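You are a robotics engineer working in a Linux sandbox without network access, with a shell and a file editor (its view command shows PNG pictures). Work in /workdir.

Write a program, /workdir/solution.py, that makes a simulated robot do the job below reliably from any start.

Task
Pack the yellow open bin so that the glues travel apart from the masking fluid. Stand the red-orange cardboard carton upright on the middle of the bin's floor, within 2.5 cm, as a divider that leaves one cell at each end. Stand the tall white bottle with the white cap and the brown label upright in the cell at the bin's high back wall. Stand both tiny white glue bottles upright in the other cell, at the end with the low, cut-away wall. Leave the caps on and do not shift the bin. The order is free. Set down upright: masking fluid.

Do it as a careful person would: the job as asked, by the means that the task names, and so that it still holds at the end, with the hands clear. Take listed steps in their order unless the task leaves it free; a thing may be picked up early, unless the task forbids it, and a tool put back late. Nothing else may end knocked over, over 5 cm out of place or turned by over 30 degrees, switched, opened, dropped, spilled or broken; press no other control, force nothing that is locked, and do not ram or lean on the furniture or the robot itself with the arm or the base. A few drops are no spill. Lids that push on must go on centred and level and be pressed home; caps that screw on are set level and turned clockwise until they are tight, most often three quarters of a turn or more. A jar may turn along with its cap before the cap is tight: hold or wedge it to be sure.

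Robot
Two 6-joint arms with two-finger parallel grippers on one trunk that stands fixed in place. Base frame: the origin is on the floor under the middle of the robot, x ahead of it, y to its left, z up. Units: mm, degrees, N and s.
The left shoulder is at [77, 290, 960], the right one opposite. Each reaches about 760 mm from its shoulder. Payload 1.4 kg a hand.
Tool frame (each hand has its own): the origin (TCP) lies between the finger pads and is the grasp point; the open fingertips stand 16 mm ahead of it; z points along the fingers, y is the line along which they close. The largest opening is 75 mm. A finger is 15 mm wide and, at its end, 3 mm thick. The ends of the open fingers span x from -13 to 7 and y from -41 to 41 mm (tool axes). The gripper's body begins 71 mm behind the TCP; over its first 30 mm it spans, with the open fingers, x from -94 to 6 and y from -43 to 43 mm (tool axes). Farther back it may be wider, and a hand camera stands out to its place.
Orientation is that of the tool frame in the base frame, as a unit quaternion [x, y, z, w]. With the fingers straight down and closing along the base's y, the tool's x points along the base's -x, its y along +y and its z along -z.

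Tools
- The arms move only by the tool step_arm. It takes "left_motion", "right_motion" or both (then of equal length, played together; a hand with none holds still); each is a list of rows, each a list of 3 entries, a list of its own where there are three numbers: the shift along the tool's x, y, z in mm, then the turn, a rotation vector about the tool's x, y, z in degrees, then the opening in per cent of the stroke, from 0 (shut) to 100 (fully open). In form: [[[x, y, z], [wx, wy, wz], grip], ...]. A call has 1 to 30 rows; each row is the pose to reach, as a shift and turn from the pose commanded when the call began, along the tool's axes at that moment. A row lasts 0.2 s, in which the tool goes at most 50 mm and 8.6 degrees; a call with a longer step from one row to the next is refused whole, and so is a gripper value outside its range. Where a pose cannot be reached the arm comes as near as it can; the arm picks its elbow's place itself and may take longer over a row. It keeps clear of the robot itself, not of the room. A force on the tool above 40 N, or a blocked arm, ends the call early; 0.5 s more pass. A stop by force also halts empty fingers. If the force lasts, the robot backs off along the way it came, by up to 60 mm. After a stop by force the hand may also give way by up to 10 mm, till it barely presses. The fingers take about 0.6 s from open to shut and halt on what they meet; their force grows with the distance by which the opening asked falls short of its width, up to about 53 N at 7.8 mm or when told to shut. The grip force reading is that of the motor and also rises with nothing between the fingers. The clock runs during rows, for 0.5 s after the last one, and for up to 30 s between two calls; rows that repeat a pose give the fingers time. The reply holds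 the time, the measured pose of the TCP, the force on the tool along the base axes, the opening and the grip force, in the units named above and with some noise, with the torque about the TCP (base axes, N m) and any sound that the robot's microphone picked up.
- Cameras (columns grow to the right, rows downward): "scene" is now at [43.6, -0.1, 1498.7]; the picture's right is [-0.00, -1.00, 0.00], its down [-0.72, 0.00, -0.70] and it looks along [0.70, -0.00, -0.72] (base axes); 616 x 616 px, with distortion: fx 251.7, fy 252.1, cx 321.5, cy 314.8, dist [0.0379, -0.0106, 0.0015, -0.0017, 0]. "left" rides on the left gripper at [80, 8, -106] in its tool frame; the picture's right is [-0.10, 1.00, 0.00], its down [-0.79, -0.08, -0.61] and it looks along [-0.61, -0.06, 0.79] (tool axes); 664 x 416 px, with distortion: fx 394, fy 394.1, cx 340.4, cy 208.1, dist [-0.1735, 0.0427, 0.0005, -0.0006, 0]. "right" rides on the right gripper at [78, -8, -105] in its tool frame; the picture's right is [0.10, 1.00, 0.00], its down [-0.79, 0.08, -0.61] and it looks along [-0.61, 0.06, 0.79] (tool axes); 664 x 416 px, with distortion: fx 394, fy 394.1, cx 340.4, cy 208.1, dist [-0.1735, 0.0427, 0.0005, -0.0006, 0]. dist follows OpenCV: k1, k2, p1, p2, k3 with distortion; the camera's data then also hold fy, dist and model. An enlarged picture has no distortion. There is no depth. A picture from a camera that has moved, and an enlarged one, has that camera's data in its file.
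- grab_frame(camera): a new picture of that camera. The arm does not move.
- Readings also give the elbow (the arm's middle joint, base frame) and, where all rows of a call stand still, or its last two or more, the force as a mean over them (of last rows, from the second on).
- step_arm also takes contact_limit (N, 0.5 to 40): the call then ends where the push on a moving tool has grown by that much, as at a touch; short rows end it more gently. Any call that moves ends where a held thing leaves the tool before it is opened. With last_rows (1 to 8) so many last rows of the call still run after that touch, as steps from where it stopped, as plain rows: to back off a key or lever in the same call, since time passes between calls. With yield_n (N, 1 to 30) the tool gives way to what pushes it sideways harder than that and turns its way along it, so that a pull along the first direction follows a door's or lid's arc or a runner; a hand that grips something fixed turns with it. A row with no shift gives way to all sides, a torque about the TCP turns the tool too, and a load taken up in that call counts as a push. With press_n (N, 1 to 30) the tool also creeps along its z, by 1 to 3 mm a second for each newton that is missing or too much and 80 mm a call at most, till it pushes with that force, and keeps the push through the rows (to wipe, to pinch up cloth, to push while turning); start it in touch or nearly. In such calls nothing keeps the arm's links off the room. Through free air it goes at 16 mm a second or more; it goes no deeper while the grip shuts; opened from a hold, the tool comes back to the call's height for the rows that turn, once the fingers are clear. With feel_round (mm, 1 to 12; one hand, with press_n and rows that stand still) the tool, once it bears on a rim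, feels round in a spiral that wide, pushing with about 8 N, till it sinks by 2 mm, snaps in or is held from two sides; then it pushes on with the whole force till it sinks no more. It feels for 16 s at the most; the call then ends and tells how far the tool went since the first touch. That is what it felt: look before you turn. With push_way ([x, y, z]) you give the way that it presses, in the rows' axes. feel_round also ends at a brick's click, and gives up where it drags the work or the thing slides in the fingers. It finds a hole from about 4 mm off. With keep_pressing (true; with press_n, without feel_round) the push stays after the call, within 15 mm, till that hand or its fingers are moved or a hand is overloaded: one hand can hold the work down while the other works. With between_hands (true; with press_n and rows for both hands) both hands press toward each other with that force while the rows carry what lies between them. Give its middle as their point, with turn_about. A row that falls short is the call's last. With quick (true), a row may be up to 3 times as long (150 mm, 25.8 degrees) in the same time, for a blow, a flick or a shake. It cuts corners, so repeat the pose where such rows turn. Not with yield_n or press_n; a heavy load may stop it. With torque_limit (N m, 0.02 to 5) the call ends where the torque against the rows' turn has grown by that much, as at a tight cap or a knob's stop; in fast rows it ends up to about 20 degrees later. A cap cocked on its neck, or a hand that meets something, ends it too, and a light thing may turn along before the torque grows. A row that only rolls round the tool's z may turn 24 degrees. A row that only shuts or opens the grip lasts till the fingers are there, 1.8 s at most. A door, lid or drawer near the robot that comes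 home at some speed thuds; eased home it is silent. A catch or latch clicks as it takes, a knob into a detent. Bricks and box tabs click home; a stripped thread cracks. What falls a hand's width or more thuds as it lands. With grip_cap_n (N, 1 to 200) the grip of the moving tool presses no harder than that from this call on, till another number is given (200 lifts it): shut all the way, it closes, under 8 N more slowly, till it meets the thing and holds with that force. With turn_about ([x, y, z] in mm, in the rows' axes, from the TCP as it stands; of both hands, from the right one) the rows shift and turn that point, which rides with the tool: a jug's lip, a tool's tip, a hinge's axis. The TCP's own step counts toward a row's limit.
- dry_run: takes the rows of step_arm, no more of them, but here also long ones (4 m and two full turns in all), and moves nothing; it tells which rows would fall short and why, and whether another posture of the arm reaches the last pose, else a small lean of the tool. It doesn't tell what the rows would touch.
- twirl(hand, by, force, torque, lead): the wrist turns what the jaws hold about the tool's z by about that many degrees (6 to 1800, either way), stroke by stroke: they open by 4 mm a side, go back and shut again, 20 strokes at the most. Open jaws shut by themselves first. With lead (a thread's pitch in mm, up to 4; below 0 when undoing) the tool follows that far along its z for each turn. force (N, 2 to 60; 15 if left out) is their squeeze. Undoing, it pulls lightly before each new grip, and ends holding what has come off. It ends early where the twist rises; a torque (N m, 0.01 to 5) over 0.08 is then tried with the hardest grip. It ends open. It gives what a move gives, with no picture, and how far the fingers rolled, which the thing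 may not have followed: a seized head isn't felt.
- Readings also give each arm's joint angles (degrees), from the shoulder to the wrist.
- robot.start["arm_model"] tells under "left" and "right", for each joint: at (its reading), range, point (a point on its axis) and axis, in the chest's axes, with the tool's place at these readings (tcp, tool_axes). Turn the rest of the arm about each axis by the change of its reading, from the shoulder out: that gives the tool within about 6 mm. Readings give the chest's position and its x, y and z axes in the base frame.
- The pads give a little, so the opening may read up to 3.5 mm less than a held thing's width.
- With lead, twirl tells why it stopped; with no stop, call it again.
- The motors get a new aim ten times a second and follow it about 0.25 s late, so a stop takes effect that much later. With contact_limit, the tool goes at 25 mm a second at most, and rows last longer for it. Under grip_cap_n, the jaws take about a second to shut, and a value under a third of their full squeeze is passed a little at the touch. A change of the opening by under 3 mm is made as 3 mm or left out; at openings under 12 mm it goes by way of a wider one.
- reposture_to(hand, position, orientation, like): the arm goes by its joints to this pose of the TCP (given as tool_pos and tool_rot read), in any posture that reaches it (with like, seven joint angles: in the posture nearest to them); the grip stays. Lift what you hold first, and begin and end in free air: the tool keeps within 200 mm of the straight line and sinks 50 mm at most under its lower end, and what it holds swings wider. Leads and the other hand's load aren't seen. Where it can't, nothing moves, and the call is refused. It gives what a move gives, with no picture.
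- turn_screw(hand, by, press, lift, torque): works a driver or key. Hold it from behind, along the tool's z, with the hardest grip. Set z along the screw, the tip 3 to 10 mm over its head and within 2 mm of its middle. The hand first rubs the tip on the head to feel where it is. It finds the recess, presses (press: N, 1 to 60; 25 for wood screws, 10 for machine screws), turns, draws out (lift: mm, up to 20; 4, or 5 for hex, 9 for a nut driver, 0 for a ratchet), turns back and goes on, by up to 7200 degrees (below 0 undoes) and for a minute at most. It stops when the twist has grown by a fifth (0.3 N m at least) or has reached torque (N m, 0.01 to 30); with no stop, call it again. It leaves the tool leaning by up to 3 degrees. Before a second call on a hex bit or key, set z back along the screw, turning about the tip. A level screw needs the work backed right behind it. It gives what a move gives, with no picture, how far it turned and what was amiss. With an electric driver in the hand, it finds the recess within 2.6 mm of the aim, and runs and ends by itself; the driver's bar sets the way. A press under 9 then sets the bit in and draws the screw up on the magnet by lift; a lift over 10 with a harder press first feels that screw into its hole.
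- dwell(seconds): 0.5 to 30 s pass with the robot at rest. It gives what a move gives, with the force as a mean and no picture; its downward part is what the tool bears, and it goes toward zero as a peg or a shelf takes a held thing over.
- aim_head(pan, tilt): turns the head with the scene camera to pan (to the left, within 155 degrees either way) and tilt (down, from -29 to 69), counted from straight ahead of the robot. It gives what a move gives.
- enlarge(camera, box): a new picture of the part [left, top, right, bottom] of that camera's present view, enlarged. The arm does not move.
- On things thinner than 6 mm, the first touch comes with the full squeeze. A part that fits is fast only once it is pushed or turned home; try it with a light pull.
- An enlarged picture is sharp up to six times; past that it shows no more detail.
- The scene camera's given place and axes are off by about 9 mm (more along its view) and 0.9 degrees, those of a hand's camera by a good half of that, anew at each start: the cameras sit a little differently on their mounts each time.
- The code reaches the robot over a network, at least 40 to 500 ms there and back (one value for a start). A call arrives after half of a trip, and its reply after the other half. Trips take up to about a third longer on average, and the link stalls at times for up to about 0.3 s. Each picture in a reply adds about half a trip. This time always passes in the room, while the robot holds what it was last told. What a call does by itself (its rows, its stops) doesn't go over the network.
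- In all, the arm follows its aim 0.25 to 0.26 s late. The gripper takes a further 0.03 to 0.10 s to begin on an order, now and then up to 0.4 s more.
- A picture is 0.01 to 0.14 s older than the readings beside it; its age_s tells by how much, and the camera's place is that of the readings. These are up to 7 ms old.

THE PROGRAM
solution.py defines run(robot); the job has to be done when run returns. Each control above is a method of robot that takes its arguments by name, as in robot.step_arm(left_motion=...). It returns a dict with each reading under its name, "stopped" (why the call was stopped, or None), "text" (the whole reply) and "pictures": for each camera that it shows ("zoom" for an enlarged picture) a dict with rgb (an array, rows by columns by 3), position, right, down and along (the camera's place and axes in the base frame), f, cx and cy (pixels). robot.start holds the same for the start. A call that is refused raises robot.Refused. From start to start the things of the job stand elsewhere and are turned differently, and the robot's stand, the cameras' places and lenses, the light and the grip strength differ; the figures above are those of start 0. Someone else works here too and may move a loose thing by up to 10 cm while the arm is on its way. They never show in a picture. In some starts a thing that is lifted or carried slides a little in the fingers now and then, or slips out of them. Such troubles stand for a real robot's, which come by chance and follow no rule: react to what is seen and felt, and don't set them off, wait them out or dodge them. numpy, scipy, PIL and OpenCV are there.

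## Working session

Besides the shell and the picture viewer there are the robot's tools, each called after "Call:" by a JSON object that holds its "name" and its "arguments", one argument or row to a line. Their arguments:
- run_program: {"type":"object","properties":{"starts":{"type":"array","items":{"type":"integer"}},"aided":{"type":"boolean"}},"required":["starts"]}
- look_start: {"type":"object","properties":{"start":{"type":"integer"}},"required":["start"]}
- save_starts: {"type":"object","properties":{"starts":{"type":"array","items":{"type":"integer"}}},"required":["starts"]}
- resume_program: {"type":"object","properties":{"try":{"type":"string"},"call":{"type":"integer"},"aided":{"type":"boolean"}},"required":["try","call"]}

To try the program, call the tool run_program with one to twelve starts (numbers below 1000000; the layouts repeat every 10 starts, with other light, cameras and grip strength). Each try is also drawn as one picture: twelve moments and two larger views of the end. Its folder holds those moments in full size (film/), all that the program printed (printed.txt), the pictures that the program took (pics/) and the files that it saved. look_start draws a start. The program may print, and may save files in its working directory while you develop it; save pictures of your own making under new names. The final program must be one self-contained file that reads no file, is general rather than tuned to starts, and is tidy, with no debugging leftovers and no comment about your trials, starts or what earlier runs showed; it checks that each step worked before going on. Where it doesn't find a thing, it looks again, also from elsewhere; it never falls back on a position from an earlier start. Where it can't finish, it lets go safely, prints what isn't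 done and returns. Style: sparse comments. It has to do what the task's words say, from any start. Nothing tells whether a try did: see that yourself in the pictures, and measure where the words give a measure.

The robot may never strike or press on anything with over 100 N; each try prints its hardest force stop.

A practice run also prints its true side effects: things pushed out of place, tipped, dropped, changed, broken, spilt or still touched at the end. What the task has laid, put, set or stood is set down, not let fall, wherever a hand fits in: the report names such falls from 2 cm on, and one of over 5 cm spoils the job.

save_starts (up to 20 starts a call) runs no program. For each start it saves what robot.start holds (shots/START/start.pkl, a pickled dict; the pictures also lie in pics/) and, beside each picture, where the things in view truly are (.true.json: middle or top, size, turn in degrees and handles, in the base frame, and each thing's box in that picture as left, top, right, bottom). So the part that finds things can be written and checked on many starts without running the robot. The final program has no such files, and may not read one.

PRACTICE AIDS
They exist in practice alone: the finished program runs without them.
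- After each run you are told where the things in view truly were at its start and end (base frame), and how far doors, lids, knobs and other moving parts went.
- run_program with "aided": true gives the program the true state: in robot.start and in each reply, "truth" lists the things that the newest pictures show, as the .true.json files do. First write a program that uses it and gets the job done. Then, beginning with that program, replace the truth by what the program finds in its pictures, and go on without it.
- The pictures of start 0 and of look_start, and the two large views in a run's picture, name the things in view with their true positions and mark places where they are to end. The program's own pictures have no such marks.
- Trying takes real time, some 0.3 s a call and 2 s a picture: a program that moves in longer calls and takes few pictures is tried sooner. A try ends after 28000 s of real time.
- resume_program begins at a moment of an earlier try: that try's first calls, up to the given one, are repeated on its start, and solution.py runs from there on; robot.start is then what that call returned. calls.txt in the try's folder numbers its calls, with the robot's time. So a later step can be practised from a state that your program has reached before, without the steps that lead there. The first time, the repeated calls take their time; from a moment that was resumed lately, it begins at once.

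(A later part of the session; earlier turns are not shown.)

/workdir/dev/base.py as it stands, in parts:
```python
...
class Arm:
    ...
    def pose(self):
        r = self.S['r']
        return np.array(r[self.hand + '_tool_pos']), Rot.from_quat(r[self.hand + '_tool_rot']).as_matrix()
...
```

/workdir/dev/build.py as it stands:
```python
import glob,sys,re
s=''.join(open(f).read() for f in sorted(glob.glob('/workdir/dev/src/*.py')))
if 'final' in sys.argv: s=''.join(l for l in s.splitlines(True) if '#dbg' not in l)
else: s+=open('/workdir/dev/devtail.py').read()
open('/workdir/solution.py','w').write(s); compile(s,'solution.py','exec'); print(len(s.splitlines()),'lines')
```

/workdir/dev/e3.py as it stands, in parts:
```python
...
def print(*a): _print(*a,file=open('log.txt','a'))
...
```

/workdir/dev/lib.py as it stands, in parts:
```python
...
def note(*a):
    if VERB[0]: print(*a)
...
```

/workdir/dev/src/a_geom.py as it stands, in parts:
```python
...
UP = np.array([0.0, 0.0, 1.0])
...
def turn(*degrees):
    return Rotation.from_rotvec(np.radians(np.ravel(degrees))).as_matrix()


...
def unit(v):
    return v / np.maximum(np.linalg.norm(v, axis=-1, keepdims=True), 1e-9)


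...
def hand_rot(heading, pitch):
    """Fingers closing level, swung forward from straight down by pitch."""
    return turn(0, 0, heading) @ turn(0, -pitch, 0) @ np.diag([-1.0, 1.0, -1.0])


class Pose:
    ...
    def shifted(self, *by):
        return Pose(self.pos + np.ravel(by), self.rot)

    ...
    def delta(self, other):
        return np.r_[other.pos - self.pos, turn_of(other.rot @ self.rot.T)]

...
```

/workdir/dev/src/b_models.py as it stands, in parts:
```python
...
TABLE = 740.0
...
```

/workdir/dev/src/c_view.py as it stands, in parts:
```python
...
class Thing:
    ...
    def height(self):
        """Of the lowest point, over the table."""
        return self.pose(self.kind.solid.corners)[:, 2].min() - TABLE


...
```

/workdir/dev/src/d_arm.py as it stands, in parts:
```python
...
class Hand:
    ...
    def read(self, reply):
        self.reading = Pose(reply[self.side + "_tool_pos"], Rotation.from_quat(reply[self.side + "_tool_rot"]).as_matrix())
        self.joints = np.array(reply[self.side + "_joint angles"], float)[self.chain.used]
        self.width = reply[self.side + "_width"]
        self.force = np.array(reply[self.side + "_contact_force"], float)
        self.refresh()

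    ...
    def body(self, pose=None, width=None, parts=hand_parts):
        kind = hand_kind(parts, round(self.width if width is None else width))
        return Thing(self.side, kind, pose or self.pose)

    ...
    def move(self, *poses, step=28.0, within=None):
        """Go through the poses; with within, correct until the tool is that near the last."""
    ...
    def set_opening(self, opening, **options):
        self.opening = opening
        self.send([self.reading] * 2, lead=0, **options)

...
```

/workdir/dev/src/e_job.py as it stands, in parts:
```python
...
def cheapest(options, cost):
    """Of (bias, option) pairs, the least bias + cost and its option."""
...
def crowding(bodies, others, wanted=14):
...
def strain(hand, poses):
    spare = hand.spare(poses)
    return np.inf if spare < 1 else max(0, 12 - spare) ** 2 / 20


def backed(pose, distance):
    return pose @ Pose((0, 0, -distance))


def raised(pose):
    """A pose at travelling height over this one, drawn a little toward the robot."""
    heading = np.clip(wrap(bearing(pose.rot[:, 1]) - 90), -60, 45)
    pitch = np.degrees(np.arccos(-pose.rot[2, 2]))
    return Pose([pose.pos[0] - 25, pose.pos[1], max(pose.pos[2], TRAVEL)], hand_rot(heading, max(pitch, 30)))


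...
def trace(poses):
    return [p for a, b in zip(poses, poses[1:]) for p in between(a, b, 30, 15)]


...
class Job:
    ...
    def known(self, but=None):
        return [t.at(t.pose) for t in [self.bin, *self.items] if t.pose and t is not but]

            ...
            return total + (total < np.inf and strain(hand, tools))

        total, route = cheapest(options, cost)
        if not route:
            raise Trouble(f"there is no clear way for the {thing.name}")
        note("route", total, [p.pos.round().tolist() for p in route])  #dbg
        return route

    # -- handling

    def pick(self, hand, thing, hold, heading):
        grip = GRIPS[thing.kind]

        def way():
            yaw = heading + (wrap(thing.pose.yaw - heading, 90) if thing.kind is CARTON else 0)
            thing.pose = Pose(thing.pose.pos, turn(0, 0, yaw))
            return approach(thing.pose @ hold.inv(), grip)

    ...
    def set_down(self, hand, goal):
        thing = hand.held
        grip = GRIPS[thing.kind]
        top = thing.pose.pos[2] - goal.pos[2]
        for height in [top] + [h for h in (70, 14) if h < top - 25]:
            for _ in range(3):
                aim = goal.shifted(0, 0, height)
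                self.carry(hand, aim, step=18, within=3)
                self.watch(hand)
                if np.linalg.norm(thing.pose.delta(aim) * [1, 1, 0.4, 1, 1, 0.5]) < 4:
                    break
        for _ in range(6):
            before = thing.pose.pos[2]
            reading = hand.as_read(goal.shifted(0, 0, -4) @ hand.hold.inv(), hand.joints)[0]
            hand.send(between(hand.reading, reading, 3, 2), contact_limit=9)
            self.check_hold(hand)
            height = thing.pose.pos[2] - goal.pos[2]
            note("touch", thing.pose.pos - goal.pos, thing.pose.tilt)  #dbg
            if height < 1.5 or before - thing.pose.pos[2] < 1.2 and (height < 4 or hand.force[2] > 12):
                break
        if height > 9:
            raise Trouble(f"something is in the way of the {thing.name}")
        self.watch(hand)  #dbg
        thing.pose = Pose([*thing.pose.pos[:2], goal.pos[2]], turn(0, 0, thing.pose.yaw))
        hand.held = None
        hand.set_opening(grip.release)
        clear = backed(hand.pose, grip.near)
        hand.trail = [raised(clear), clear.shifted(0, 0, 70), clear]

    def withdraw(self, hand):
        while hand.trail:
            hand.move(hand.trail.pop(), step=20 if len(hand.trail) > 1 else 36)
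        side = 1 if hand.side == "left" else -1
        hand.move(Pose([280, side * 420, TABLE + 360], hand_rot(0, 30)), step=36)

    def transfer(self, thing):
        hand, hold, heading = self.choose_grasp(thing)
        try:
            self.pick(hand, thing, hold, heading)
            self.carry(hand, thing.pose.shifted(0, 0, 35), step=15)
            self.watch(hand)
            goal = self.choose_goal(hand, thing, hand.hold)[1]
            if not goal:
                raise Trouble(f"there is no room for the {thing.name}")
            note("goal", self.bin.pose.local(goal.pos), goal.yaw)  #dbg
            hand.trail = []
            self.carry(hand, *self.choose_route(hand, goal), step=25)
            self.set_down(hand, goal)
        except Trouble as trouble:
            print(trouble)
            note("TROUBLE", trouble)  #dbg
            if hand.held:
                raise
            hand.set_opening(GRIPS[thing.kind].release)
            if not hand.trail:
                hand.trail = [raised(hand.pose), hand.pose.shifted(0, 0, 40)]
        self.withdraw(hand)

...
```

```bash
cd /workdir/dev; python - <<'E'
p='src/e_job.py'; s=open(p).read()
s=s.replace("contact_limit=9)","contact_limit=22)")
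s=s.replace('''        hand.set_opening(grip.release)
        clear = backed(hand.pose, grip.near)
        hand.trail = [raised(clear), clear.shifted(0, 0, 70), clear]

    def withdraw(self, hand):
        while hand.trail:
            hand.move(hand.trail.pop(), step=20 if len(hand.trail) > 1 else 36)
        side = 1 if hand.side == "left" else -1
        hand.move(Pose([280, side * 420, TABLE + 360], hand_rot(0, 30)), step=36)
''','''        hand.set_opening(grip.release)
        hand.trail = self.choose_exit(hand, grip.near)[::-1]

    def withdraw(self, hand):
        while hand.trail:
            hand.move(hand.trail.pop(), step=20 if len(hand.trail) > 1 else 36)
        side = 1 if hand.side == "left" else -1
        hand.move(Pose([280, side * 420, TABLE + 360], hand_rot(0, 30)), step=36)
''')
s=s.replace('''    # -- handling
''','''    def choose_exit(self, hand, back):
        """Poses that take the open hand off a thing and up to travelling height."""
        clear, others = backed(hand.pose, back), self.known()
        inward = unit((hand.chain.points[0] - clear.pos) * [1, 1, 0])
        options = []
        for rise, swing, shift in itertools.product((70, 45), (0, 10, 20, 30), (0, 25, 50)):
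            above = clear.shifted(rise * UP + shift * inward) @ Pose(rot=turn(0, -swing, 0))
            options.append((swing / 10 + shift / 20 + (70 - rise) / 25, [clear, above, raised(above)]))

        def cost(way):
            total = strain(hand, trace(way))
            return total + (total < np.inf and crowding([hand.body(p) for p in trace(way)], others))

        total, way = cheapest(options, cost)
        note("exit", total, way and clear.delta(way[1]))  #dbg
        return way or options[0][1]

    # -- handling
''')
s=s.replace('''                hand.trail = [raised(hand.pose), hand.pose.shifted(0, 0, 40)]
''','''                hand.trail = self.choose_exit(hand, 0)[::-1]
''')
open(p,'w').write(s)
E
python - <<'E'
import sys; sys.path.insert(0,'/workdir/dev')
from lib import *
a=Pose((0,0,0),hand_rot(20,10)); b=a@Pose(rot=turn(0,-15,0)); print(b.rot-hand_rot(20,25))
E
python build.py
```

```text
[[ 0.  0. -0.]
 [ 0.  0. -0.]
 [ 0.  0.  0.]]
1184 lines
```

Call:
{"name": "run_program", "arguments": {
  "starts": [3,4,5,6,7,8,9,10]
}}

```text
start 3: the simulator could not run this start; take another

start 4: the program ran to its end; ended at 338 s after 181 calls; force stops 0; side effects: latex bottle is still touched; picture: runs/010_start4/film.png
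truly, at the start (base frame, mm): putty carton middle [517.0, -239.0, 802.0], turned -105.0 degrees; parts bin top [440.0, 0.0, 744.0], turned 180.0 degrees; masking fluid bottle middle [559.0, -123.0, 842.0], turned -2.0 degrees; glue bottle middle [408.0, 174.0, 762.0], turned -90.0 degrees; glue bottle middle [434.0, 234.0, 762.0], turned -90.0 degrees; lid middle [408.0, 174.0, 784.0], turned -90.0 degrees; lid middle [434.0, 234.0, 784.0], turned -90.0 degrees; parts bin middle [440.0, 0.0, 802.0], turned 180.0 degrees; cool button middle [523.0, 144.0, 770.0], slid to -0.0 (shut 0.0, open 3.0); preheat button middle [526.0, 168.0, 770.0], slid to -0.0 (shut 0.0, open 3.0); hex driver middle [485.0, 314.0, 750.0], turned 54.0 degrees; print button middle [528.0, 192.0, 770.0], slid to -0.0 (shut 0.0, open 3.0); printer power switch middle [535.0, 106.0, 765.0], turned to 12.0 degrees (shut -12.0, open 12.0); print head middle [647.0, 231.0, 1011.0], slid to -0.0 (shut -90.0, open 30.0); left rear truck wheel middle [404.0, 469.0, 793.0], turned to 0.0 degrees (shut 0.0, open 360.0); lid middle [559.0, -123.0, 930.0], turned -2.0 degrees
truly, at the end (base frame, mm): putty carton middle [435.0, 5.0, 806.0], turned -88.0 degrees; masking fluid bottle middle [444.0, -74.0, 847.0], turned 71.0 degrees; glue bottle middle [429.0, 88.0, 766.0], turned 172.0 degrees; glue bottle middle [448.0, 59.0, 766.0], turned -169.0 degrees; lid middle [446.0, -72.0, 935.0], turned 71.0 degrees; parts bin middle [440.0, 0.0, 802.0], turned -180.0 degrees; lid middle [448.0, 59.0, 788.0], turned -169.0 degrees; lid middle [429.0, 88.0, 788.0], turned 172.0 degrees; printer power switch middle [535.0, 106.0, 765.0], turned to 12.0 degrees (shut -12.0, open 12.0); cordless drill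 middle [675.0, -151.0, 870.0], turned -123.0 degrees; drill trigger middle [687.0, -133.0, 888.0], slid to -0.0 (shut 0.0, open 8.0); drill battery middle [685.0, -135.0, 762.0], turned -123.0 degrees; drill chuck middle [728.0, -68.0, 927.0], turned to -0.0 degrees (shut 0.0, open 360.0); battery release latch middle [717.0, -86.0, 764.0], turned to -0.0 degrees (shut 0.0, open 10.0); left rear truck wheel middle [404.0, 469.0, 793.0], turned to 0.0 degrees (shut 0.0, open 360.0); print bed middle [680.0, 216.0, 826.0], slid to 0.0 (shut -30.0, open 110.0)
truly, parts that move: cool button slides from 0 (shut) to 3 (open) mm: -0 at the start, -0 to -0 on the way, -0 at the end; preheat button slides from 0 (shut) to 3 (open) mm: -0 at the start, -0 to -0 on the way, -0 at the end; print button slides from 0 (shut) to 3 (open) mm: -0 at the start, -0 to -0 on the way, -0 at the end; printer power switch turns from -12 (shut) to 12 (open) degrees: 12 at the start, 12 to 12 on the way, 12 at the end; print head slides from -90 (shut) to 30 (open) mm: -0 at the start, -0 to -0 on the way, -0 at the end; left rear truck wheel turns from 0 (shut) to 360 (open) degrees: 0 at the start, 0 to 0 on the way, 0 at the end; right rear truck wheel turns from 0 (shut) to 360 (open) degrees: 0 at the start, 0 to 0 on the way, 0 at the end; truck power switch turns from -12 (shut) to 12 (open) degrees: -12 at the start, -12 to -12 on the way, -12 at the end
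the masking fluid is not in the fingers
something is in the way of the masking fluid
stopped: something is in the way of the masking fluid
the bin is packed

start 5: the program ran to its end; ended at 312 s after 163 calls; force stops 0; side effects: none; picture: runs/010_start5/film.png
truly, at the start (base frame, mm): putty carton middle [489.0, -226.0, 802.0], turned -1.0 degrees; parts bin top [476.0, -4.0, 744.0], turned -178.0 degrees; masking fluid bottle middle [606.0, -214.0, 842.0], turned 156.0 degrees; glue bottle middle [458.0, 174.0, 762.0], turned -90.0 degrees; glue bottle middle [484.0, 234.0, 762.0], turned -90.0 degrees; lid middle [458.0, 174.0, 784.0], turned -90.0 degrees; lid middle [484.0, 234.0, 784.0], turned -90.0 degrees; parts bin middle [476.0, -4.0, 802.0], turned -178.0 degrees; cool button middle [573.0, 144.0, 770.0], slid to -0.0 (shut 0.0, open 3.0); preheat button middle [576.0, 168.0, 770.0], slid to -0.0 (shut 0.0, open 3.0); print button middle [578.0, 192.0, 770.0], slid to -0.0 (shut 0.0, open 3.0); hex driver middle [535.0, 314.0, 750.0], turned 54.0 degrees; print head middle [697.0, 231.0, 1011.0], slid to -0.0 (shut -90.0, open 30.0); lid middle [606.0, -214.0, 930.0], turned 156.0 degrees; left rear truck wheel middle [454.0, 469.0, 793.0], turned to 0.0 degrees (shut 0.0, open 360.0); light bar switch middle [612.0, 354.0, 765.0], turned to 12.0 degrees (shut -12.0, open 12.0)
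truly, at the end (base frame, mm): putty carton middle [478.0, 2.0, 806.0], turned 2.0 degrees; masking fluid bottle middle [486.0, -65.0, 846.0], turned -136.0 degrees; glue bottle middle [457.0, 84.0, 766.0], turned 179.0 degrees; glue bottle middle [485.0, 53.0, 766.0], turned -165.0 degrees; left rear truck wheel middle [454.0, 469.0, 793.0], turned to 0.0 degrees (shut 0.0, open 360.0); truck body shell middle [550.0, 617.0, 892.0], turned -90.0 degrees; battery pack middle [528.0, 610.0, 834.0], turned -90.0 degrees; long nose pliers middle [476.0, 533.0, 744.0], turned -90.0 degrees; lid middle [486.0, -65.0, 934.0], turned -136.0 degrees
truly, parts that move: cool button slides from 0 (shut) to 3 (open) mm: -0 at the start, -0 to -0 on the way, -0 at the end; preheat button slides from 0 (shut) to 3 (open) mm: -0 at the start, -0 to -0 on the way, -0 at the end; print button slides from 0 (shut) to 3 (open) mm: -0 at the start, -0 to -0 on the way, -0 at the end; print head slides from -90 (shut) to 30 (open) mm: -0 at the start, -0 to -0 on the way, -0 at the end; left rear truck wheel turns from 0 (shut) to 360 (open) degrees: 0 at the start, 0 to 0 on the way, 0 at the end; light bar switch turns from -12 (shut) to 12 (open) degrees: 12 at the start, 12 to 12 on the way, 12 at the end; printer gantry slides from -158 (shut) to 60 (open) mm: -0 at the start, -0 to -0 on the way, -0 at the end; printer power switch turns from -12 (shut) to 12 (open) degrees: 12 at the start, 12 to 12 on the way, 12 at the end
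the bin is packed

start 6: the program ran to its end; ended at 316 s after 153 calls; force stops 0; side effects: none; picture: runs/010_start6/film.png
truly, at the start (base frame, mm): putty carton middle [459.0, -228.0, 802.0], turned -4.0 degrees; parts bin top [440.0, 50.0, 744.0], turned 180.0 degrees; masking fluid bottle middle [532.0, -123.0, 842.0], turned 176.0 degrees; glue bottle middle [408.0, 224.0, 762.0], turned -90.0 degrees; glue bottle middle [434.0, 284.0, 762.0], turned -90.0 degrees; lid middle [408.0, 224.0, 784.0], turned -90.0 degrees; lid middle [434.0, 284.0, 784.0], turned -90.0 degrees; parts bin middle [440.0, 50.0, 802.0], turned 180.0 degrees; preheat button middle [526.0, 218.0, 770.0], slid to -0.0 (shut 0.0, open 3.0); print button middle [528.0, 242.0, 770.0], slid to -0.0 (shut 0.0, open 3.0); cool button middle [523.0, 194.0, 770.0], slid to -0.0 (shut 0.0, open 3.0); hex driver middle [485.0, 364.0, 750.0], turned 54.0 degrees; printer power switch middle [535.0, 156.0, 765.0], turned to 12.0 degrees (shut -12.0, open 12.0); print head middle [647.0, 281.0, 1011.0], slid to -0.0 (shut -90.0, open 30.0); left rear truck wheel middle [404.0, 519.0, 793.0], turned to 0.0 degrees (shut 0.0, open 360.0); light bar switch middle [562.0, 404.0, 765.0], turned to 12.0 degrees (shut -12.0, open 12.0)
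truly, at the end (base frame, mm): putty carton middle [439.0, 56.0, 806.0], turned 1.0 degrees; masking fluid bottle middle [448.0, -15.0, 846.0], turned -132.0 degrees; glue bottle middle [427.0, 139.0, 766.0], turned 170.0 degrees; glue bottle middle [448.0, 109.0, 766.0], turned -172.0 degrees; left rear truck wheel middle [404.0, 519.0, 793.0], turned to 0.0 degrees (shut 0.0, open 360.0); truck body shell middle [500.0, 667.0, 892.0], turned -90.0 degrees; battery pack middle [478.0, 660.0, 834.0], turned -90.0 degrees; long nose pliers middle [426.0, 583.0, 744.0], turned -90.0 degrees; hex driver middle [485.0, 364.0, 750.0], turned 54.0 degrees; print head middle [647.0, 281.0, 1011.0], slid to -0.0 (shut -90.0, open 30.0); truck power switch middle [557.0, 638.0, 837.0], turned to -12.0 degrees (shut -12.0, open 12.0); light bar switch middle [562.0, 404.0, 765.0], turned to 12.0 degrees (shut -12.0, open 12.0)
truly, parts that move: preheat button slides from 0 (shut) to 3 (open) mm: -0 at the start, -0 to -0 on the way, -0 at the end; print button slides from 0 (shut) to 3 (open) mm: -0 at the start, -0 to -0 on the way, -0 at the end; cool button slides from 0 (shut) to 3 (open) mm: -0 at the start, -0 to -0 on the way, -0 at the end; printer power switch turns from -12 (shut) to 12 (open) degrees: 12 at the start, 12 to 12 on the way, 12 at the end; print head slides from -90 (shut) to 30 (open) mm: -0 at the start, -0 to -0 on the way, -0 at the end; left rear truck wheel turns from 0 (shut) to 360 (open) degrees: 0 at the start, 0 to 0 on the way, 0 at the end; light bar switch turns from -12 (shut) to 12 (open) degrees: 12 at the start, 12 to 12 on the way, 12 at the end; drill trigger slides from 0 (shut) to 8 (open) mm: -0 at the start, -0 to -0 on the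 way, -0 at the end
the bin is packed

start 7: the simulator could not run this start; take another

start 8: the simulator could not run this start; take another

start 9: the program did not end by itself; ended at 120 s after 79 calls; force stops 0; side effects: none; picture: runs/010_start9/film.png
truly, at the start (base frame, mm): putty carton middle [432.0, -231.0, 802.0], turned 8.0 degrees; parts bin top [397.0, 45.0, 744.0], turned -176.0 degrees; masking fluid bottle middle [487.0, -156.0, 842.0], turned -89.0 degrees; glue bottle middle [358.0, 224.0, 762.0], turned -90.0 degrees; glue bottle middle [384.0, 284.0, 762.0], turned -90.0 degrees; lid middle [358.0, 224.0, 784.0], turned -90.0 degrees; lid middle [384.0, 284.0, 784.0], turned -90.0 degrees; cool button middle [473.0, 194.0, 770.0], slid to -0.0 (shut 0.0, open 3.0); preheat button middle [476.0, 218.0, 770.0], slid to -0.0 (shut 0.0, open 3.0); print button middle [478.0, 242.0, 770.0], slid to -0.0 (shut 0.0, open 3.0); printer power switch middle [485.0, 156.0, 765.0], turned to 12.0 degrees (shut -12.0, open 12.0); hex driver middle [435.0, 364.0, 750.0], turned 54.0 degrees; parts bin middle [397.0, 45.0, 802.0], turned -176.0 degrees; pleated test print middle [638.0, 262.0, 913.0], turned -89.0 degrees; print bed middle [630.0, 266.0, 826.0], slid to 0.0 (shut -30.0, open 110.0); light bar switch middle [512.0, 404.0, 765.0], turned to 12.0 degrees (shut -12.0, open 12.0)
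truly, at the end (base frame, mm): putty carton middle [432.0, -231.0, 802.0], turned 8.0 degrees; parts bin top [397.0, 45.0, 744.0], turned -176.0 degrees; masking fluid bottle middle [487.0, -156.0, 842.0], turned -89.0 degrees; glue bottle middle [378.0, 129.0, 766.0], turned 173.0 degrees; glue bottle middle [399.0, 104.0, 766.0], turned -163.0 degrees; lid middle [487.0, -156.0, 930.0], turned -89.0 degrees; cordless drill middle [625.0, -100.0, 870.0], turned -123.0 degrees; drill trigger middle [637.0, -83.0, 888.0], slid to -0.0 (shut 0.0, open 8.0); drill battery middle [635.0, -85.0, 762.0], turned -123.0 degrees; parts bin middle [397.0, 45.0, 802.0], turned -176.0 degrees; white cord middle [729.0, -195.0, 868.0]; left rear truck wheel middle [354.0, 519.0, 793.0], turned to 0.0 degrees (shut 0.0, open 360.0); lid middle [399.0, 104.0, 788.0], turned -163.0 degrees; drill chuck middle [678.0, -18.0, 927.0], turned to -0.0 degrees (shut 0.0, open 360.0); print head middle [597.0, 281.0, 1011.0], slid to -0.0 (shut -90.0, open 30.0); lid middle [378.0, 129.0, 788.0], turned 173.0 degrees
truly, parts that move: cool button slides from 0 (shut) to 3 (open) mm: -0 at the start, -0 to -0 on the way, -0 at the end; preheat button slides from 0 (shut) to 3 (open) mm: -0 at the start, -0 to -0 on the way, -0 at the end; print button slides from 0 (shut) to 3 (open) mm: -0 at the start, -0 to -0 on the way, -0 at the end; printer power switch turns from -12 (shut) to 12 (open) degrees: 12 at the start, 12 to 12 on the way, 12 at the end; print bed slides from -30 (shut) to 110 (open) mm: 0 at the start, 0 to 0 on the way, 0 at the end; light bar switch turns from -12 (shut) to 12 (open) degrees: 12 at the start, 12 to 12 on the way, 12 at the end; printer gantry slides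 from -158 (shut) to 60 (open) mm: -0 at the start, -0 to -0 on the way, -0 at the end; left rear truck wheel turns from 0 (shut) to 360 (open) degrees: 0 at the start, 0 to 0 on the way, 0 at the end

start 10: the program ran to its end; ended at 287 s after 150 calls; force stops 0; side effects: none; picture: runs/010_start10/film.png
truly, at the start (base frame, mm): putty carton middle [429.0, -310.0, 802.0], turned -17.0 degrees; parts bin top [440.0, -50.0, 744.0], turned 180.0 degrees; masking fluid bottle middle [533.0, -225.0, 842.0], turned -96.0 degrees; glue bottle middle [408.0, 124.0, 762.0], turned -90.0 degrees; glue bottle middle [434.0, 184.0, 762.0], turned -90.0 degrees; lid middle [408.0, 124.0, 784.0], turned -90.0 degrees; lid middle [434.0, 184.0, 784.0], turned -90.0 degrees; parts bin middle [440.0, -50.0, 802.0], turned 180.0 degrees; cool button middle [523.0, 94.0, 770.0], slid to -0.0 (shut 0.0, open 3.0); preheat button middle [526.0, 118.0, 770.0], slid to -0.0 (shut 0.0, open 3.0); print button middle [528.0, 142.0, 770.0], slid to -0.0 (shut 0.0, open 3.0); hex driver middle [485.0, 264.0, 750.0], turned 54.0 degrees; lid middle [533.0, -225.0, 930.0], turned -96.0 degrees; print head middle [647.0, 181.0, 1011.0], slid to -0.0 (shut -90.0, open 30.0); left rear truck wheel middle [404.0, 419.0, 793.0], turned to 0.0 degrees (shut 0.0, open 360.0); pleated test print middle [688.0, 162.0, 913.0], turned -89.0 degrees
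truly, at the end (base frame, mm): putty carton middle [441.0, -42.0, 806.0], turned -1.0 degrees; parts bin top [440.0, -50.0, 744.0], turned 180.0 degrees; masking fluid bottle middle [443.0, -112.0, 846.0], turned -49.0 degrees; glue bottle middle [451.0, 38.0, 766.0], turned 172.0 degrees; glue bottle middle [434.0, 12.0, 766.0], turned -168.0 degrees; left rear truck wheel middle [404.0, 419.0, 793.0], turned to 0.0 degrees (shut 0.0, open 360.0); truck body shell middle [500.0, 567.0, 892.0], turned -90.0 degrees; battery pack middle [478.0, 560.0, 834.0], turned -90.0 degrees; lid middle [443.0, -112.0, 934.0], turned -49.0 degrees; truck power switch middle [557.0, 538.0, 837.0], turned to -12.0 degrees (shut -12.0, open 12.0); model truck middle [500.0, 591.0, 834.0], turned -90.0 degrees; hex driver middle [485.0, 264.0, 750.0], turned 54.0 degrees; right rear truck wheel middle [596.0, 419.0, 793.0], turned to 0.0 degrees (shut 0.0, open 360.0); print head middle [647.0, 181.0, 1011.0], slid to -0.0 (shut -90.0, open 30.0)
truly, parts that move: cool button slides from 0 (shut) to 3 (open) mm: -0 at the start, -0 to -0 on the way, -0 at the end; preheat button slides from 0 (shut) to 3 (open) mm: -0 at the start, -0 to -0 on the way, -0 at the end; print button slides from 0 (shut) to 3 (open) mm: -0 at the start, -0 to -0 on the way, -0 at the end; print head slides from -90 (shut) to 30 (open) mm: -0 at the start, -0 to -0 on the way, -0 at the end; left rear truck wheel turns from 0 (shut) to 360 (open) degrees: 0 at the start, 0 to 0 on the way, 0 at the end; long nose pliers handle turns from -4 (shut) to 24 (open) degrees: 0 at the start, 0 to 0 on the way, 0 at the end; right rear truck wheel turns from 0 (shut) to 360 (open) degrees: 0 at the start,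 0 to 0 on the way, 0 at the end; truck power switch turns from -12 (shut) to 12 (open) degrees: -12 at the start, -12 to -12 on the way, -12 at the end
the bin is packed
```

```bash
cd /workdir; ls runs | grep 010; for s in 3 7 8 9; do echo == $s; ls runs/010_start$s | head -80 | tr '\n' ' ' | cut -c1-300; echo; tail -3 runs/010_start$s/log.txt | cut -c1-200; cat runs/010_start$s/printed.txt; done; free -m; dmesg 2>/dev/null | tail -5; cat /sys/fs/cgroup/memory.events /sys/fs/cgroup/memory.peak /sys/fs/cgroup/memory.max 2>/dev/null
```

```text
010_start10
010_start3
010_start4
010_start5
010_start6
010_start7
010_start8
010_start9
== 3
dbg_001.jpg dbg_002.jpg dbg_003.jpg dbg_004.jpg dbg_005.jpg dbg_006.jpg dbg_007.jpg dbg_008.jpg dbg_009.jpg dbg_010.jpg dbg_011.jpg dbg_012.jpg dbg_013.jpg dbg_014.jpg dbg_015.jpg dbg_016.jpg dbg_017.jpg dbg_018.jpg dbg_019.jpg dbg_020.jpg log.txt pics printed.txt rec.pkl solution.py 

exit 0.0 [ 0.  0. 70.  0.  0.  0.]
left 4 to [446.5 135.2 823.1] miss [-0.9  2.3 -5.6  0.2  0.5  0.2] F [-3.   0.8 -2.7] w 33.7 None 125.1
left 4 to [448.5 133.5 899. ] miss [ 1.1  0.6  0.1 -0.   0.  -0.1] F [ 1.3 -1.  -1.7] w 33.7 None 127.0
== 7
dbg_001.jpg dbg_002.jpg dbg_003.jpg dbg_004.jpg dbg_005.jpg dbg_006.jpg dbg_007.jpg dbg_008.jpg dbg_009.jpg dbg_010.jpg dbg_011.jpg dbg_012.jpg dbg_013.jpg dbg_014.jpg dbg_015.jpg dbg_016.jpg dbg_017.jpg dbg_018.jpg dbg_019.jpg dbg_020.jpg dbg_021.jpg dbg_022.jpg dbg_023.jpg dbg_024.jpg dbg_025.jpg 

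right 7 to [ 481.2 -344.9  834.6] miss [ 2.7  0.   0.1 -0.1 -0.2  0.3] F [-5.3  0.9  1.3] w 74.9 None 118.2
right 1 to [ 482.1 -345.2  835.1] miss [ 3.6 -0.3  0.5 -0.3 -0.6 -0.5] F [-0.7, -0.1, -1.0] w 74.9 None 119.9
right 1 to [ 480.1 -346.3  836.5] miss [ 1.6 -1.4  2.  -0.3 -0.3 -0.3] F [ 2.4 -1.1 -1.8] w 74.9 None 121.0
== 8
dbg_001.jpg dbg_002.jpg dbg_003.jpg dbg_004.jpg dbg_005.jpg dbg_006.jpg dbg_007.jpg dbg_008.jpg dbg_009.jpg dbg_010.jpg dbg_011.jpg dbg_012.jpg dbg_013.jpg dbg_014.jpg dbg_015.jpg dbg_016.jpg dbg_017.jpg dbg_018.jpg dbg_019.jpg dbg_020.jpg dbg_021.jpg dbg_022.jpg dbg_023.jpg dbg_024.jpg dbg_025.jpg 

right 1 to [ 450.9 -308.6  899.7] miss [ 1.2  0.7 -0.4 -0.1  0.2 -0.2] F [-2.6  1.5 -2.1] w 75.1 None 140.9
right 7 to [ 502.6 -290.9  835.1] miss [ 1.6 -0.7  0.   0.  -0.1  0.1] F [-4.7 -1.   1.2] w 75.1 None 143.1
mount [ 10.4  -0.8 -12.2] [0.62, 0.66, 0.59, 0.49]
the first glue is not where it was
== 9
calls.txt dbg_001.jpg dbg_002.jpg dbg_003.jpg dbg_004.jpg dbg_005.jpg dbg_006.jpg dbg_007.jpg dbg_008.jpg dbg_009.jpg dbg_010.jpg dbg_011.jpg dbg_012.jpg dbg_013.jpg dbg_014.jpg dbg_015.jpg dbg_016.jpg dbg_017.jpg dbg_018.jpg dbg_019.jpg dbg_020.jpg dbg_021.jpg dbg_022.jpg dbg_023.jpg dbg_024.jpg db

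right 1 to [ 372.4 -231.8  893.6] miss [-0.63, -0.02, -0.37, -0.04, 0.21, 0.02] F [ 0.6 -0.3  1.5] w 75.1 None 117.7
right 7 to [ 432.2 -223.3  834.2] miss [-1.3  0.  -0.7 -0.3  0.8 -0.1] F [-3.8 -0.1  0.7] w 75.1 None 119.7
mount [5.9 0.  2.8] [0.71, 0.72, 0.66, 0.5]
               total        used        free      shared  buff/cache   available
Mem:            3984         356        3381          13         467        3627
Swap:              0           0           0
```

```bash
cd /workdir; awk '/recheck masking/{n++} n>=3' runs/010_start4/log.txt | grep -v "^mount\|^option" | cut -c1-170
```

```text
recheck masking fluid [ 566.3 -108.7  740. ] [-0.05, -0.12, 0.0] 0.75 [0.84]
PIC 39
PIC 40
PIC 41
right 10 to [ 417.7 -158.8 1030.5] miss [0.8 1.7 0.6 0.2 0.3 0.1] F [-0.7 -1.9  0.3] w 74.6 None 227.5
right 5 to [ 441.1 -158.4  941.7] miss [-0.7  2.  -2.   0.2  0.5  0.1] F [-0.3  1.8  2.9] w 74.6 None 229.4
look [-2.2 -0.   1.1  0.4  0.  -0.1] [76.  0.  0. 58. 78.] [ 75   0   0  43 134] [0.86, 0.75, 0.67, 0.15, 0.28, 0.33]
sight [-0.29, -0.05, 0.0] 0.79 [0.6]
PIC 42
right 4 to [ 503.9 -136.8  909.7] miss [ 0.  -2.2 -1.1 -0.3  0.4 -0. ] F [-4.  -2.5  1.2] w 74.6 None 233.8
look [ 0.4 -1.1 -0.4  0.2  0.1 -0.7] [56.  0.  0. 62. 64.] [ 72   0   0  13 136] [0.45, 0.32, 0.33, 0.13, 0.24, 0.26]
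sight [-1.7 -0.3  0. ] 0.7 [0.63]
PIC 43
right 1 to [ 504.1 -132.7  911.5] miss [ 2.   2.2  0.8 -0.  -0.6  0.2] F [ 2.6  0.8 -1.5] w 74.6 None 237.0
right 1 to [ 503.4 -133.8  912.7] miss [ 1.3  1.1  1.9  0.3 -0.5  0.1] F [ 3.5  0.8 -1.8] w 74.6 None 238.2
right 1 to [ 500.9 -134.5  910.6] miss [-1.2  0.4 -0.1 -0.3  0.1  0.1] F [ 2.2  0.6 -1.4] w 74.6 None 239.7
right 7 to [ 564.6 -108.8  877.3] miss [0.18, 0.41, -0.58, -0.51, 0.14, 0.09] F [-5.7 -2.6 -1.8] w 74.6 None 242.3
look [-0.1 -1.1 -0.3  0.1 -0.5 -0.2] [72.  0.  0.  0. 50.] [33  0  0  0 94] [0.36, 0.24, 0.25, 0.21, 0.18, 0.28]
sight [-0.08, -0.02, 0.0] 0.51 [0.45]
PIC 44
right 2 to [ 564.6 -110.5  877.2] miss [0.32, -0.82, 0.48, -0.05, 0.15, -0.09] F [-3.3 -0.6  0.2] w 54.8 None 245.4
right 4 to [ 550.  -112.6  881.2] miss [-14.   -4.6 -30.6  -1.7   5.2  -0.2] F [ 3.3  0.4 -7.3] w 54.4 None 247.2
look [-0.6 -0.5 -1.8 -0.2  0.2  0. ] [62.  0.  0.  0.] [65  0  0  0] [1.4 1.2 0.3 0.2 0.4 0.5]
watch [-1.3  0.4  0.2  0.4 -0.2 -0. ] [0.49, 0.74] [57 24] [0.82, 0.38, 0.44, 0.31, 0.51, 0.97]
held [ 536.2 -117.   742. ] 5.39 grip at [  0.8   0.3 137.1]
PIC 45
PIC 46
goal [-65.3   0.    4. ] 74.97
route 4.0 [[536.0, -117.0, 890.0], [446.0, -50.0, 890.0]]
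right 17 to [ 553.2 -112.2 1014.7] miss [109.  -61.8 -14.4  -1.7  -0.1 -52.9] F [-0.7, -0.5, 0.0] w 16.8 stopped in row 5 (right hand): the held thing left the tool; the 
TROUBLE the masking fluid is not in the fingers
right 2 to [ 553.3 -112.6 1014.6] miss [0.1, -0.4, -0.1, -0.02, -0.1, -0.17] F [-0.6, -0.1, -0.3] w 75.0 None 254.8
exit 0.0 [ 0.  0. 70.  0.  0.  0.]
right 1 to [ 553.6 -112.8 1014.5] miss [0.17, -0.1, 0.01, 0.06, 0.0, -0.01] F [1.0, -0.4, 0.9] w 75.0 None 256.2
right 3 to [ 554.  -112.4 1084.3] miss [0.56, 0.25, -0.17, -0.03, -0.02, -0.07] F [-1.9 -1.9 -3.5] w 75.0 None 258.2
right 2 to [ 527.7 -114.9 1086.2] miss [-0.7 -2.2  1.6 -0.  -0.1 -0.3] F [4.5 0.7 2.5] w 75.0 None 259.6
right 12 to [ 278.9 -419.8 1096.7] miss [-0.8  0.4 -3.   0.1 -0.2  0.3] F [-1.1  5.2 -4.8] w 75.0 None 263.0
bin [445.7  15.5 740. ] 89.96 0.83
recheck second glue [453.1  74.3 744. ] [-0.04, 0.01, 0.0] 0.46 [1.0]
recheck first glue [433.4 103.6 744. ] [0.0, 0.03, 0.0] 0.55 [0.82]
recheck carton [440.5  21.  744. ] [-0.12, 0.02, 0.0] 0.86 [0.66]
search masking fluid [(np.float64(0.69), [541.0, -130.0, 740.0]), (np.float64(0.59), [542.0, -130.0, 740.0])]
PIC 47
PIC 48
PIC 49
right 10 to [ 382.4 -146.  1031.6] miss [-0.6  1.6  1.6 -0.1  0.4 -0.1] F [-0.5 -1.4  0.6] w 75.0 None 271.9
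right 5 to [ 408.9 -148.3  940.1] miss [ 1.1 -0.6 -3.6 -0.3  0.   0. ] F [-0.8  1.5  2.8] w 75.0 None 274.3
look [-0.7  2.8  1.1 -0.3  0.1  0.7] [67.  0.  0. 65. 79.] [ 77   0   0  38 137] [0.9 1.  0.7 0.1 0.3 0.4]
sight [-0.99, -0.09, 0.0] 0.8 [0.6]
PIC 50
right 4 to [ 472.7 -138.8  906.8] miss [-1.   0.2 -4.1 -0.5  0.5  0.4] F [-6.4 -2.8  0.5] w 75.0 None 277.9
right 1 to [ 475.6 -139.   911. ] miss [ 1.9  0.   0.1 -0.1 -0.  -0.1] F [0.7, 0.8, 0.4] w 75.0 None 279.0
look [0.61, -0.29, 0.2, 0.16, 0.17, -0.11] [50.  0.  0. 37. 76.] [ 59   0   0   4 134] [0.54, 0.45, 0.44, 0.16, 0.35, 0.39]
sight [-1.1 -0.1  0. ] 0.79 [0.61]
PIC 51
right 1 to [ 474.9 -138.9  914.1] miss [ 2.3  0.2  3.3  0.2 -0.4 -0.1] F [4.4 2.4 0.5] w 75.0 None 281.7
right 1 to [ 472.3 -138.4  911.2] miss [-0.29, 0.7, 0.35, 0.09, -0.15, 0.09] F [4.9 1.5 0.3] w 75.0 None 282.9
right 7 to [ 537.4 -131.1  874. ] miss [-2.  -0.8 -4.  -0.1  0.4  0.2] F [-5.  -1.8  0.8] w 75.0 None 285.3
right 1 to [ 541.2 -128.6  879.2] miss [ 1.8  1.7  1.2  0.1 -0.2  0.2] F [-1.7  0.1 -0.9] w 75.0 None 286.4
right 1 to [ 541.5 -129.   879.6] miss [ 2.1  1.3  1.6  0.1 -0.3 -0. ] F [2.8 1.2 1. ] w 75.0 None 288.0
right 1 to [ 539.1 -131.1  876.7] miss [-0.3 -0.8 -1.3 -0.1  0.2 -0.1] F [ 2.4  0.4 -2.5] w 75.0 None 289.1
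look [-0.3, 0.63, 0.11, 0.18, -0.53, -0.23] [73.  0.  0.  0. 60.] [43  0  0  0 94] [0.35, 0.15, 0.21, 0.19, 0.22, 0.48]
sight [-0.17, -0.05, 0.0] 0.61 [0.45]
PIC 52
right 2 to [ 538.5 -129.5  876.5] miss [-0.23, 0.8, 0.28, -0.0, 0.15, 0.12] F [-1.7 -0.2  1.3] w 55.6 None 291.8
right 4 to [ 521.2 -137.4  879. ] miss [-17.8  -7.1 -32.   -2.2   6.1  -0. ] F [ 0.2  0.2 -7.8] w 55.6 None 293.6
look [-1.   0.1 -1.1 -0.4  0.3  0.2] [71.  0.  0.  0.] [64  0  0  0] [1.7 0.8 0.4 0.3 0.4 0.6]
watch [-0.6 -0.3 -0.2  0.9 -3.6  0.1] [0.46, 0.11] [77  4] [0.96, 0.31, 0.49, 0.39, 0.98, 0.99]
held [ 513.8 -141.5  740.9] 3.26 grip at [  0.    0.2 136.8]
PIC 53
PIC 54
goal [-65.3   0.    4. ] 74.96
route 4.0 [[514.0, -141.0, 890.0], [446.0, -50.0, 890.0]]
right 20 to [ 442.3  -55.2 1027.7] miss [-3.2 -5.2  1.  -0.9 -1.1 -1.1] F [-7.  -1.5 -7.6] w 53.2 None 300.9
right 1 to [ 446.   -49.8 1027.2] miss [0.54, 0.15, -0.24, -0.22, -0.5, -0.17] F [-5.2 -1.8 -6.4] w 53.2 None 302.0
look [0.0, 0.0, 0.0, 0.0, 0.0, 0.0] [0.0, 0.0, 0.0, 0.0] [0, 0, 0, 0] [3.1 2.  2.4 0.6 0.9 0.7]
watch [-2.6 -9.4  7.9 -1.8  0.6  0.1] [0.51, 0.32] [ 50 115] [0.19, 0.18, 0.43, 0.14, 0.26, 0.97]
held [446.9 -51.  889.6] 0.51 grip at [  0.    0.2 136.8]
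PIC 55
PIC 56
right 6 to [449.8 -47.4 952.9] miss [ 4.2  2.5  2.6  0.1  0.2 -0. ] F [ 0.8 -0.1 -1.5] w 53.2 None 306.9
right 1 to [447.3 -49.6 947.6] miss [ 1.9  0.3 -2.8  0.1  0.4 -0.1] F [ 7.5  2.  -3.3] w 53.2 None 308.1
right 1 to [444.8 -48.5 947.2] miss [-0.6  1.4 -3.2 -0.2  0.3  0.2] F [ 6.2  1.9 -4. ] w 53.2 None 309.2
right 1 to [444.5 -49.6 951.1] miss [-1.   0.3  0.7  0.   0.1  0.1] F [ 8.   1.6 -3.9] w 53.2 None 310.3
look [1.6 0.6 1.8 0.4 0.1 0.7] [84.  0.  0. 65.] [63  0  0 23] [0.7 1.9 0.7 0.4 0.3 0.2]
watch [ -3.1 -10.8  -1.7  -3.   -0.4   0.1] [0.44, 0.23] [72 98] [0.15, 0.2, 0.44, 0.18, 0.27, 0.97]
held [445.3 -49.  815.1] 0.36 grip at [  0.    0.2 136.8]
PIC 57
PIC 58
right 5 to [445.3 -45.6 898.9] miss [-0.3  4.2  4.3  0.1  0.2  0.3] F [ 0.7 -1.2 -2. ] w 53.2 None 314.5
right 1 to [446.2 -46.2 897.5] miss [ 0.6  3.7  2.9  0.8 -0.2  0.6] F [0.6 1.2 0.1] w 53.2 None 315.6
right 1 to [446.3 -46.4 897.6] miss [ 0.7  3.5  3.   0.7 -0.3  0.5] F [ 3.2  0.6 -1.1] w 53.2 None 316.8
right 1 to [445.6 -47.2 897.7] miss [ 0.1  2.7  3.1  0.8 -0.6  0.4] F [ 2.2  2.7 -2.4] w 53.2 None 318.0
look [0.53, -0.48, -0.42, 0.36, 0.65, 0.04] [79.  0.  0. 35.] [127   0   0  30] [0.37, 0.29, 0.11, 0.1, 0.11, 0.18]
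watch [ -0.7  -0.3 -12.3   4.6  -1.5   0. ] [0.34, 0.12] [ 65 104] [0.2, 0.31, 0.24, 0.32, 0.36, 0.98]
held [445.6 -45.4 760. ] 1.17 grip at [  0.    0.2 136.8]
PIC 59
PIC 60
right 1 to [445.8 -48.1 897.3] miss [ 0.2  1.7  2.6  0.4 -0.3  0.1] F [ 6.1  1.7 -3. ] w 53.2 None 322.0
right 1 to [446.4 -49.7 896.7] miss [ 0.8  0.1  2.   0.4 -0.3 -0.1] F [-0.4  1.3  0.1] w 53.2 None 323.1
look [0.45, -0.02, 0.27, 0.06, 0.05, 0.09] [80.  0.  0. 73.] [126   0   0  30] [0.29, 0.26, 0.11, 0.09, 0.1, 0.15]
watch [ -1.1  -0.7 -12.5   4.5  -1.2   0.2] [0.32, 0.11] [ 64 119] [0.21, 0.31, 0.24, 0.32, 0.36, 0.98]
held [446.9 -49.1 759.9] 0.4 grip at [  0.    0.2 136.8]
PIC 61
PIC 62
right 7 to [447.8 -44.3 896.5] miss [ 2.2  5.5 19.6  2.3 -1.2  0.8] F [-2.4 -1.6  5.8] w 53.2 None 328.1
touch [ 5.3 10.8 15.8] 2.58
right 7 to [451.1 -41.9 895.4] miss [ 5.6  8.  18.5  3.1 -2.2  1.4] F [-4.1 -0.7  9.9] w 53.2 None 330.4
touch [10.9 15.1 14.9] 3.76
right 7 to [453.4 -42.7 893.6] miss [ 7.9  7.2 16.7  2.5 -3.3  1.3] F [-4.9 -1.7 12.3] w 53.4 None 332.7
touch [15.9 12.9 13.2] 4.13
right 7 to [455.3 -43.8 892.1] miss [ 9.8  6.1 15.2  2.  -3.6  0.7] F [-2.3 -0.6 13.3] w 53.6 None 335.1
touch [18.4 10.7 11.7] 4.1
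right 7 to [455.2 -45.2 891. ] miss [ 9.7  4.7 14.1  1.8 -3.5  0.2] F [-1.5  0.9 15.3] w 53.6 None 337.9
touch [18.2  8.7 10.6] 3.97
TROUBLE something is in the way of the masking fluid
cpu 118.71
```

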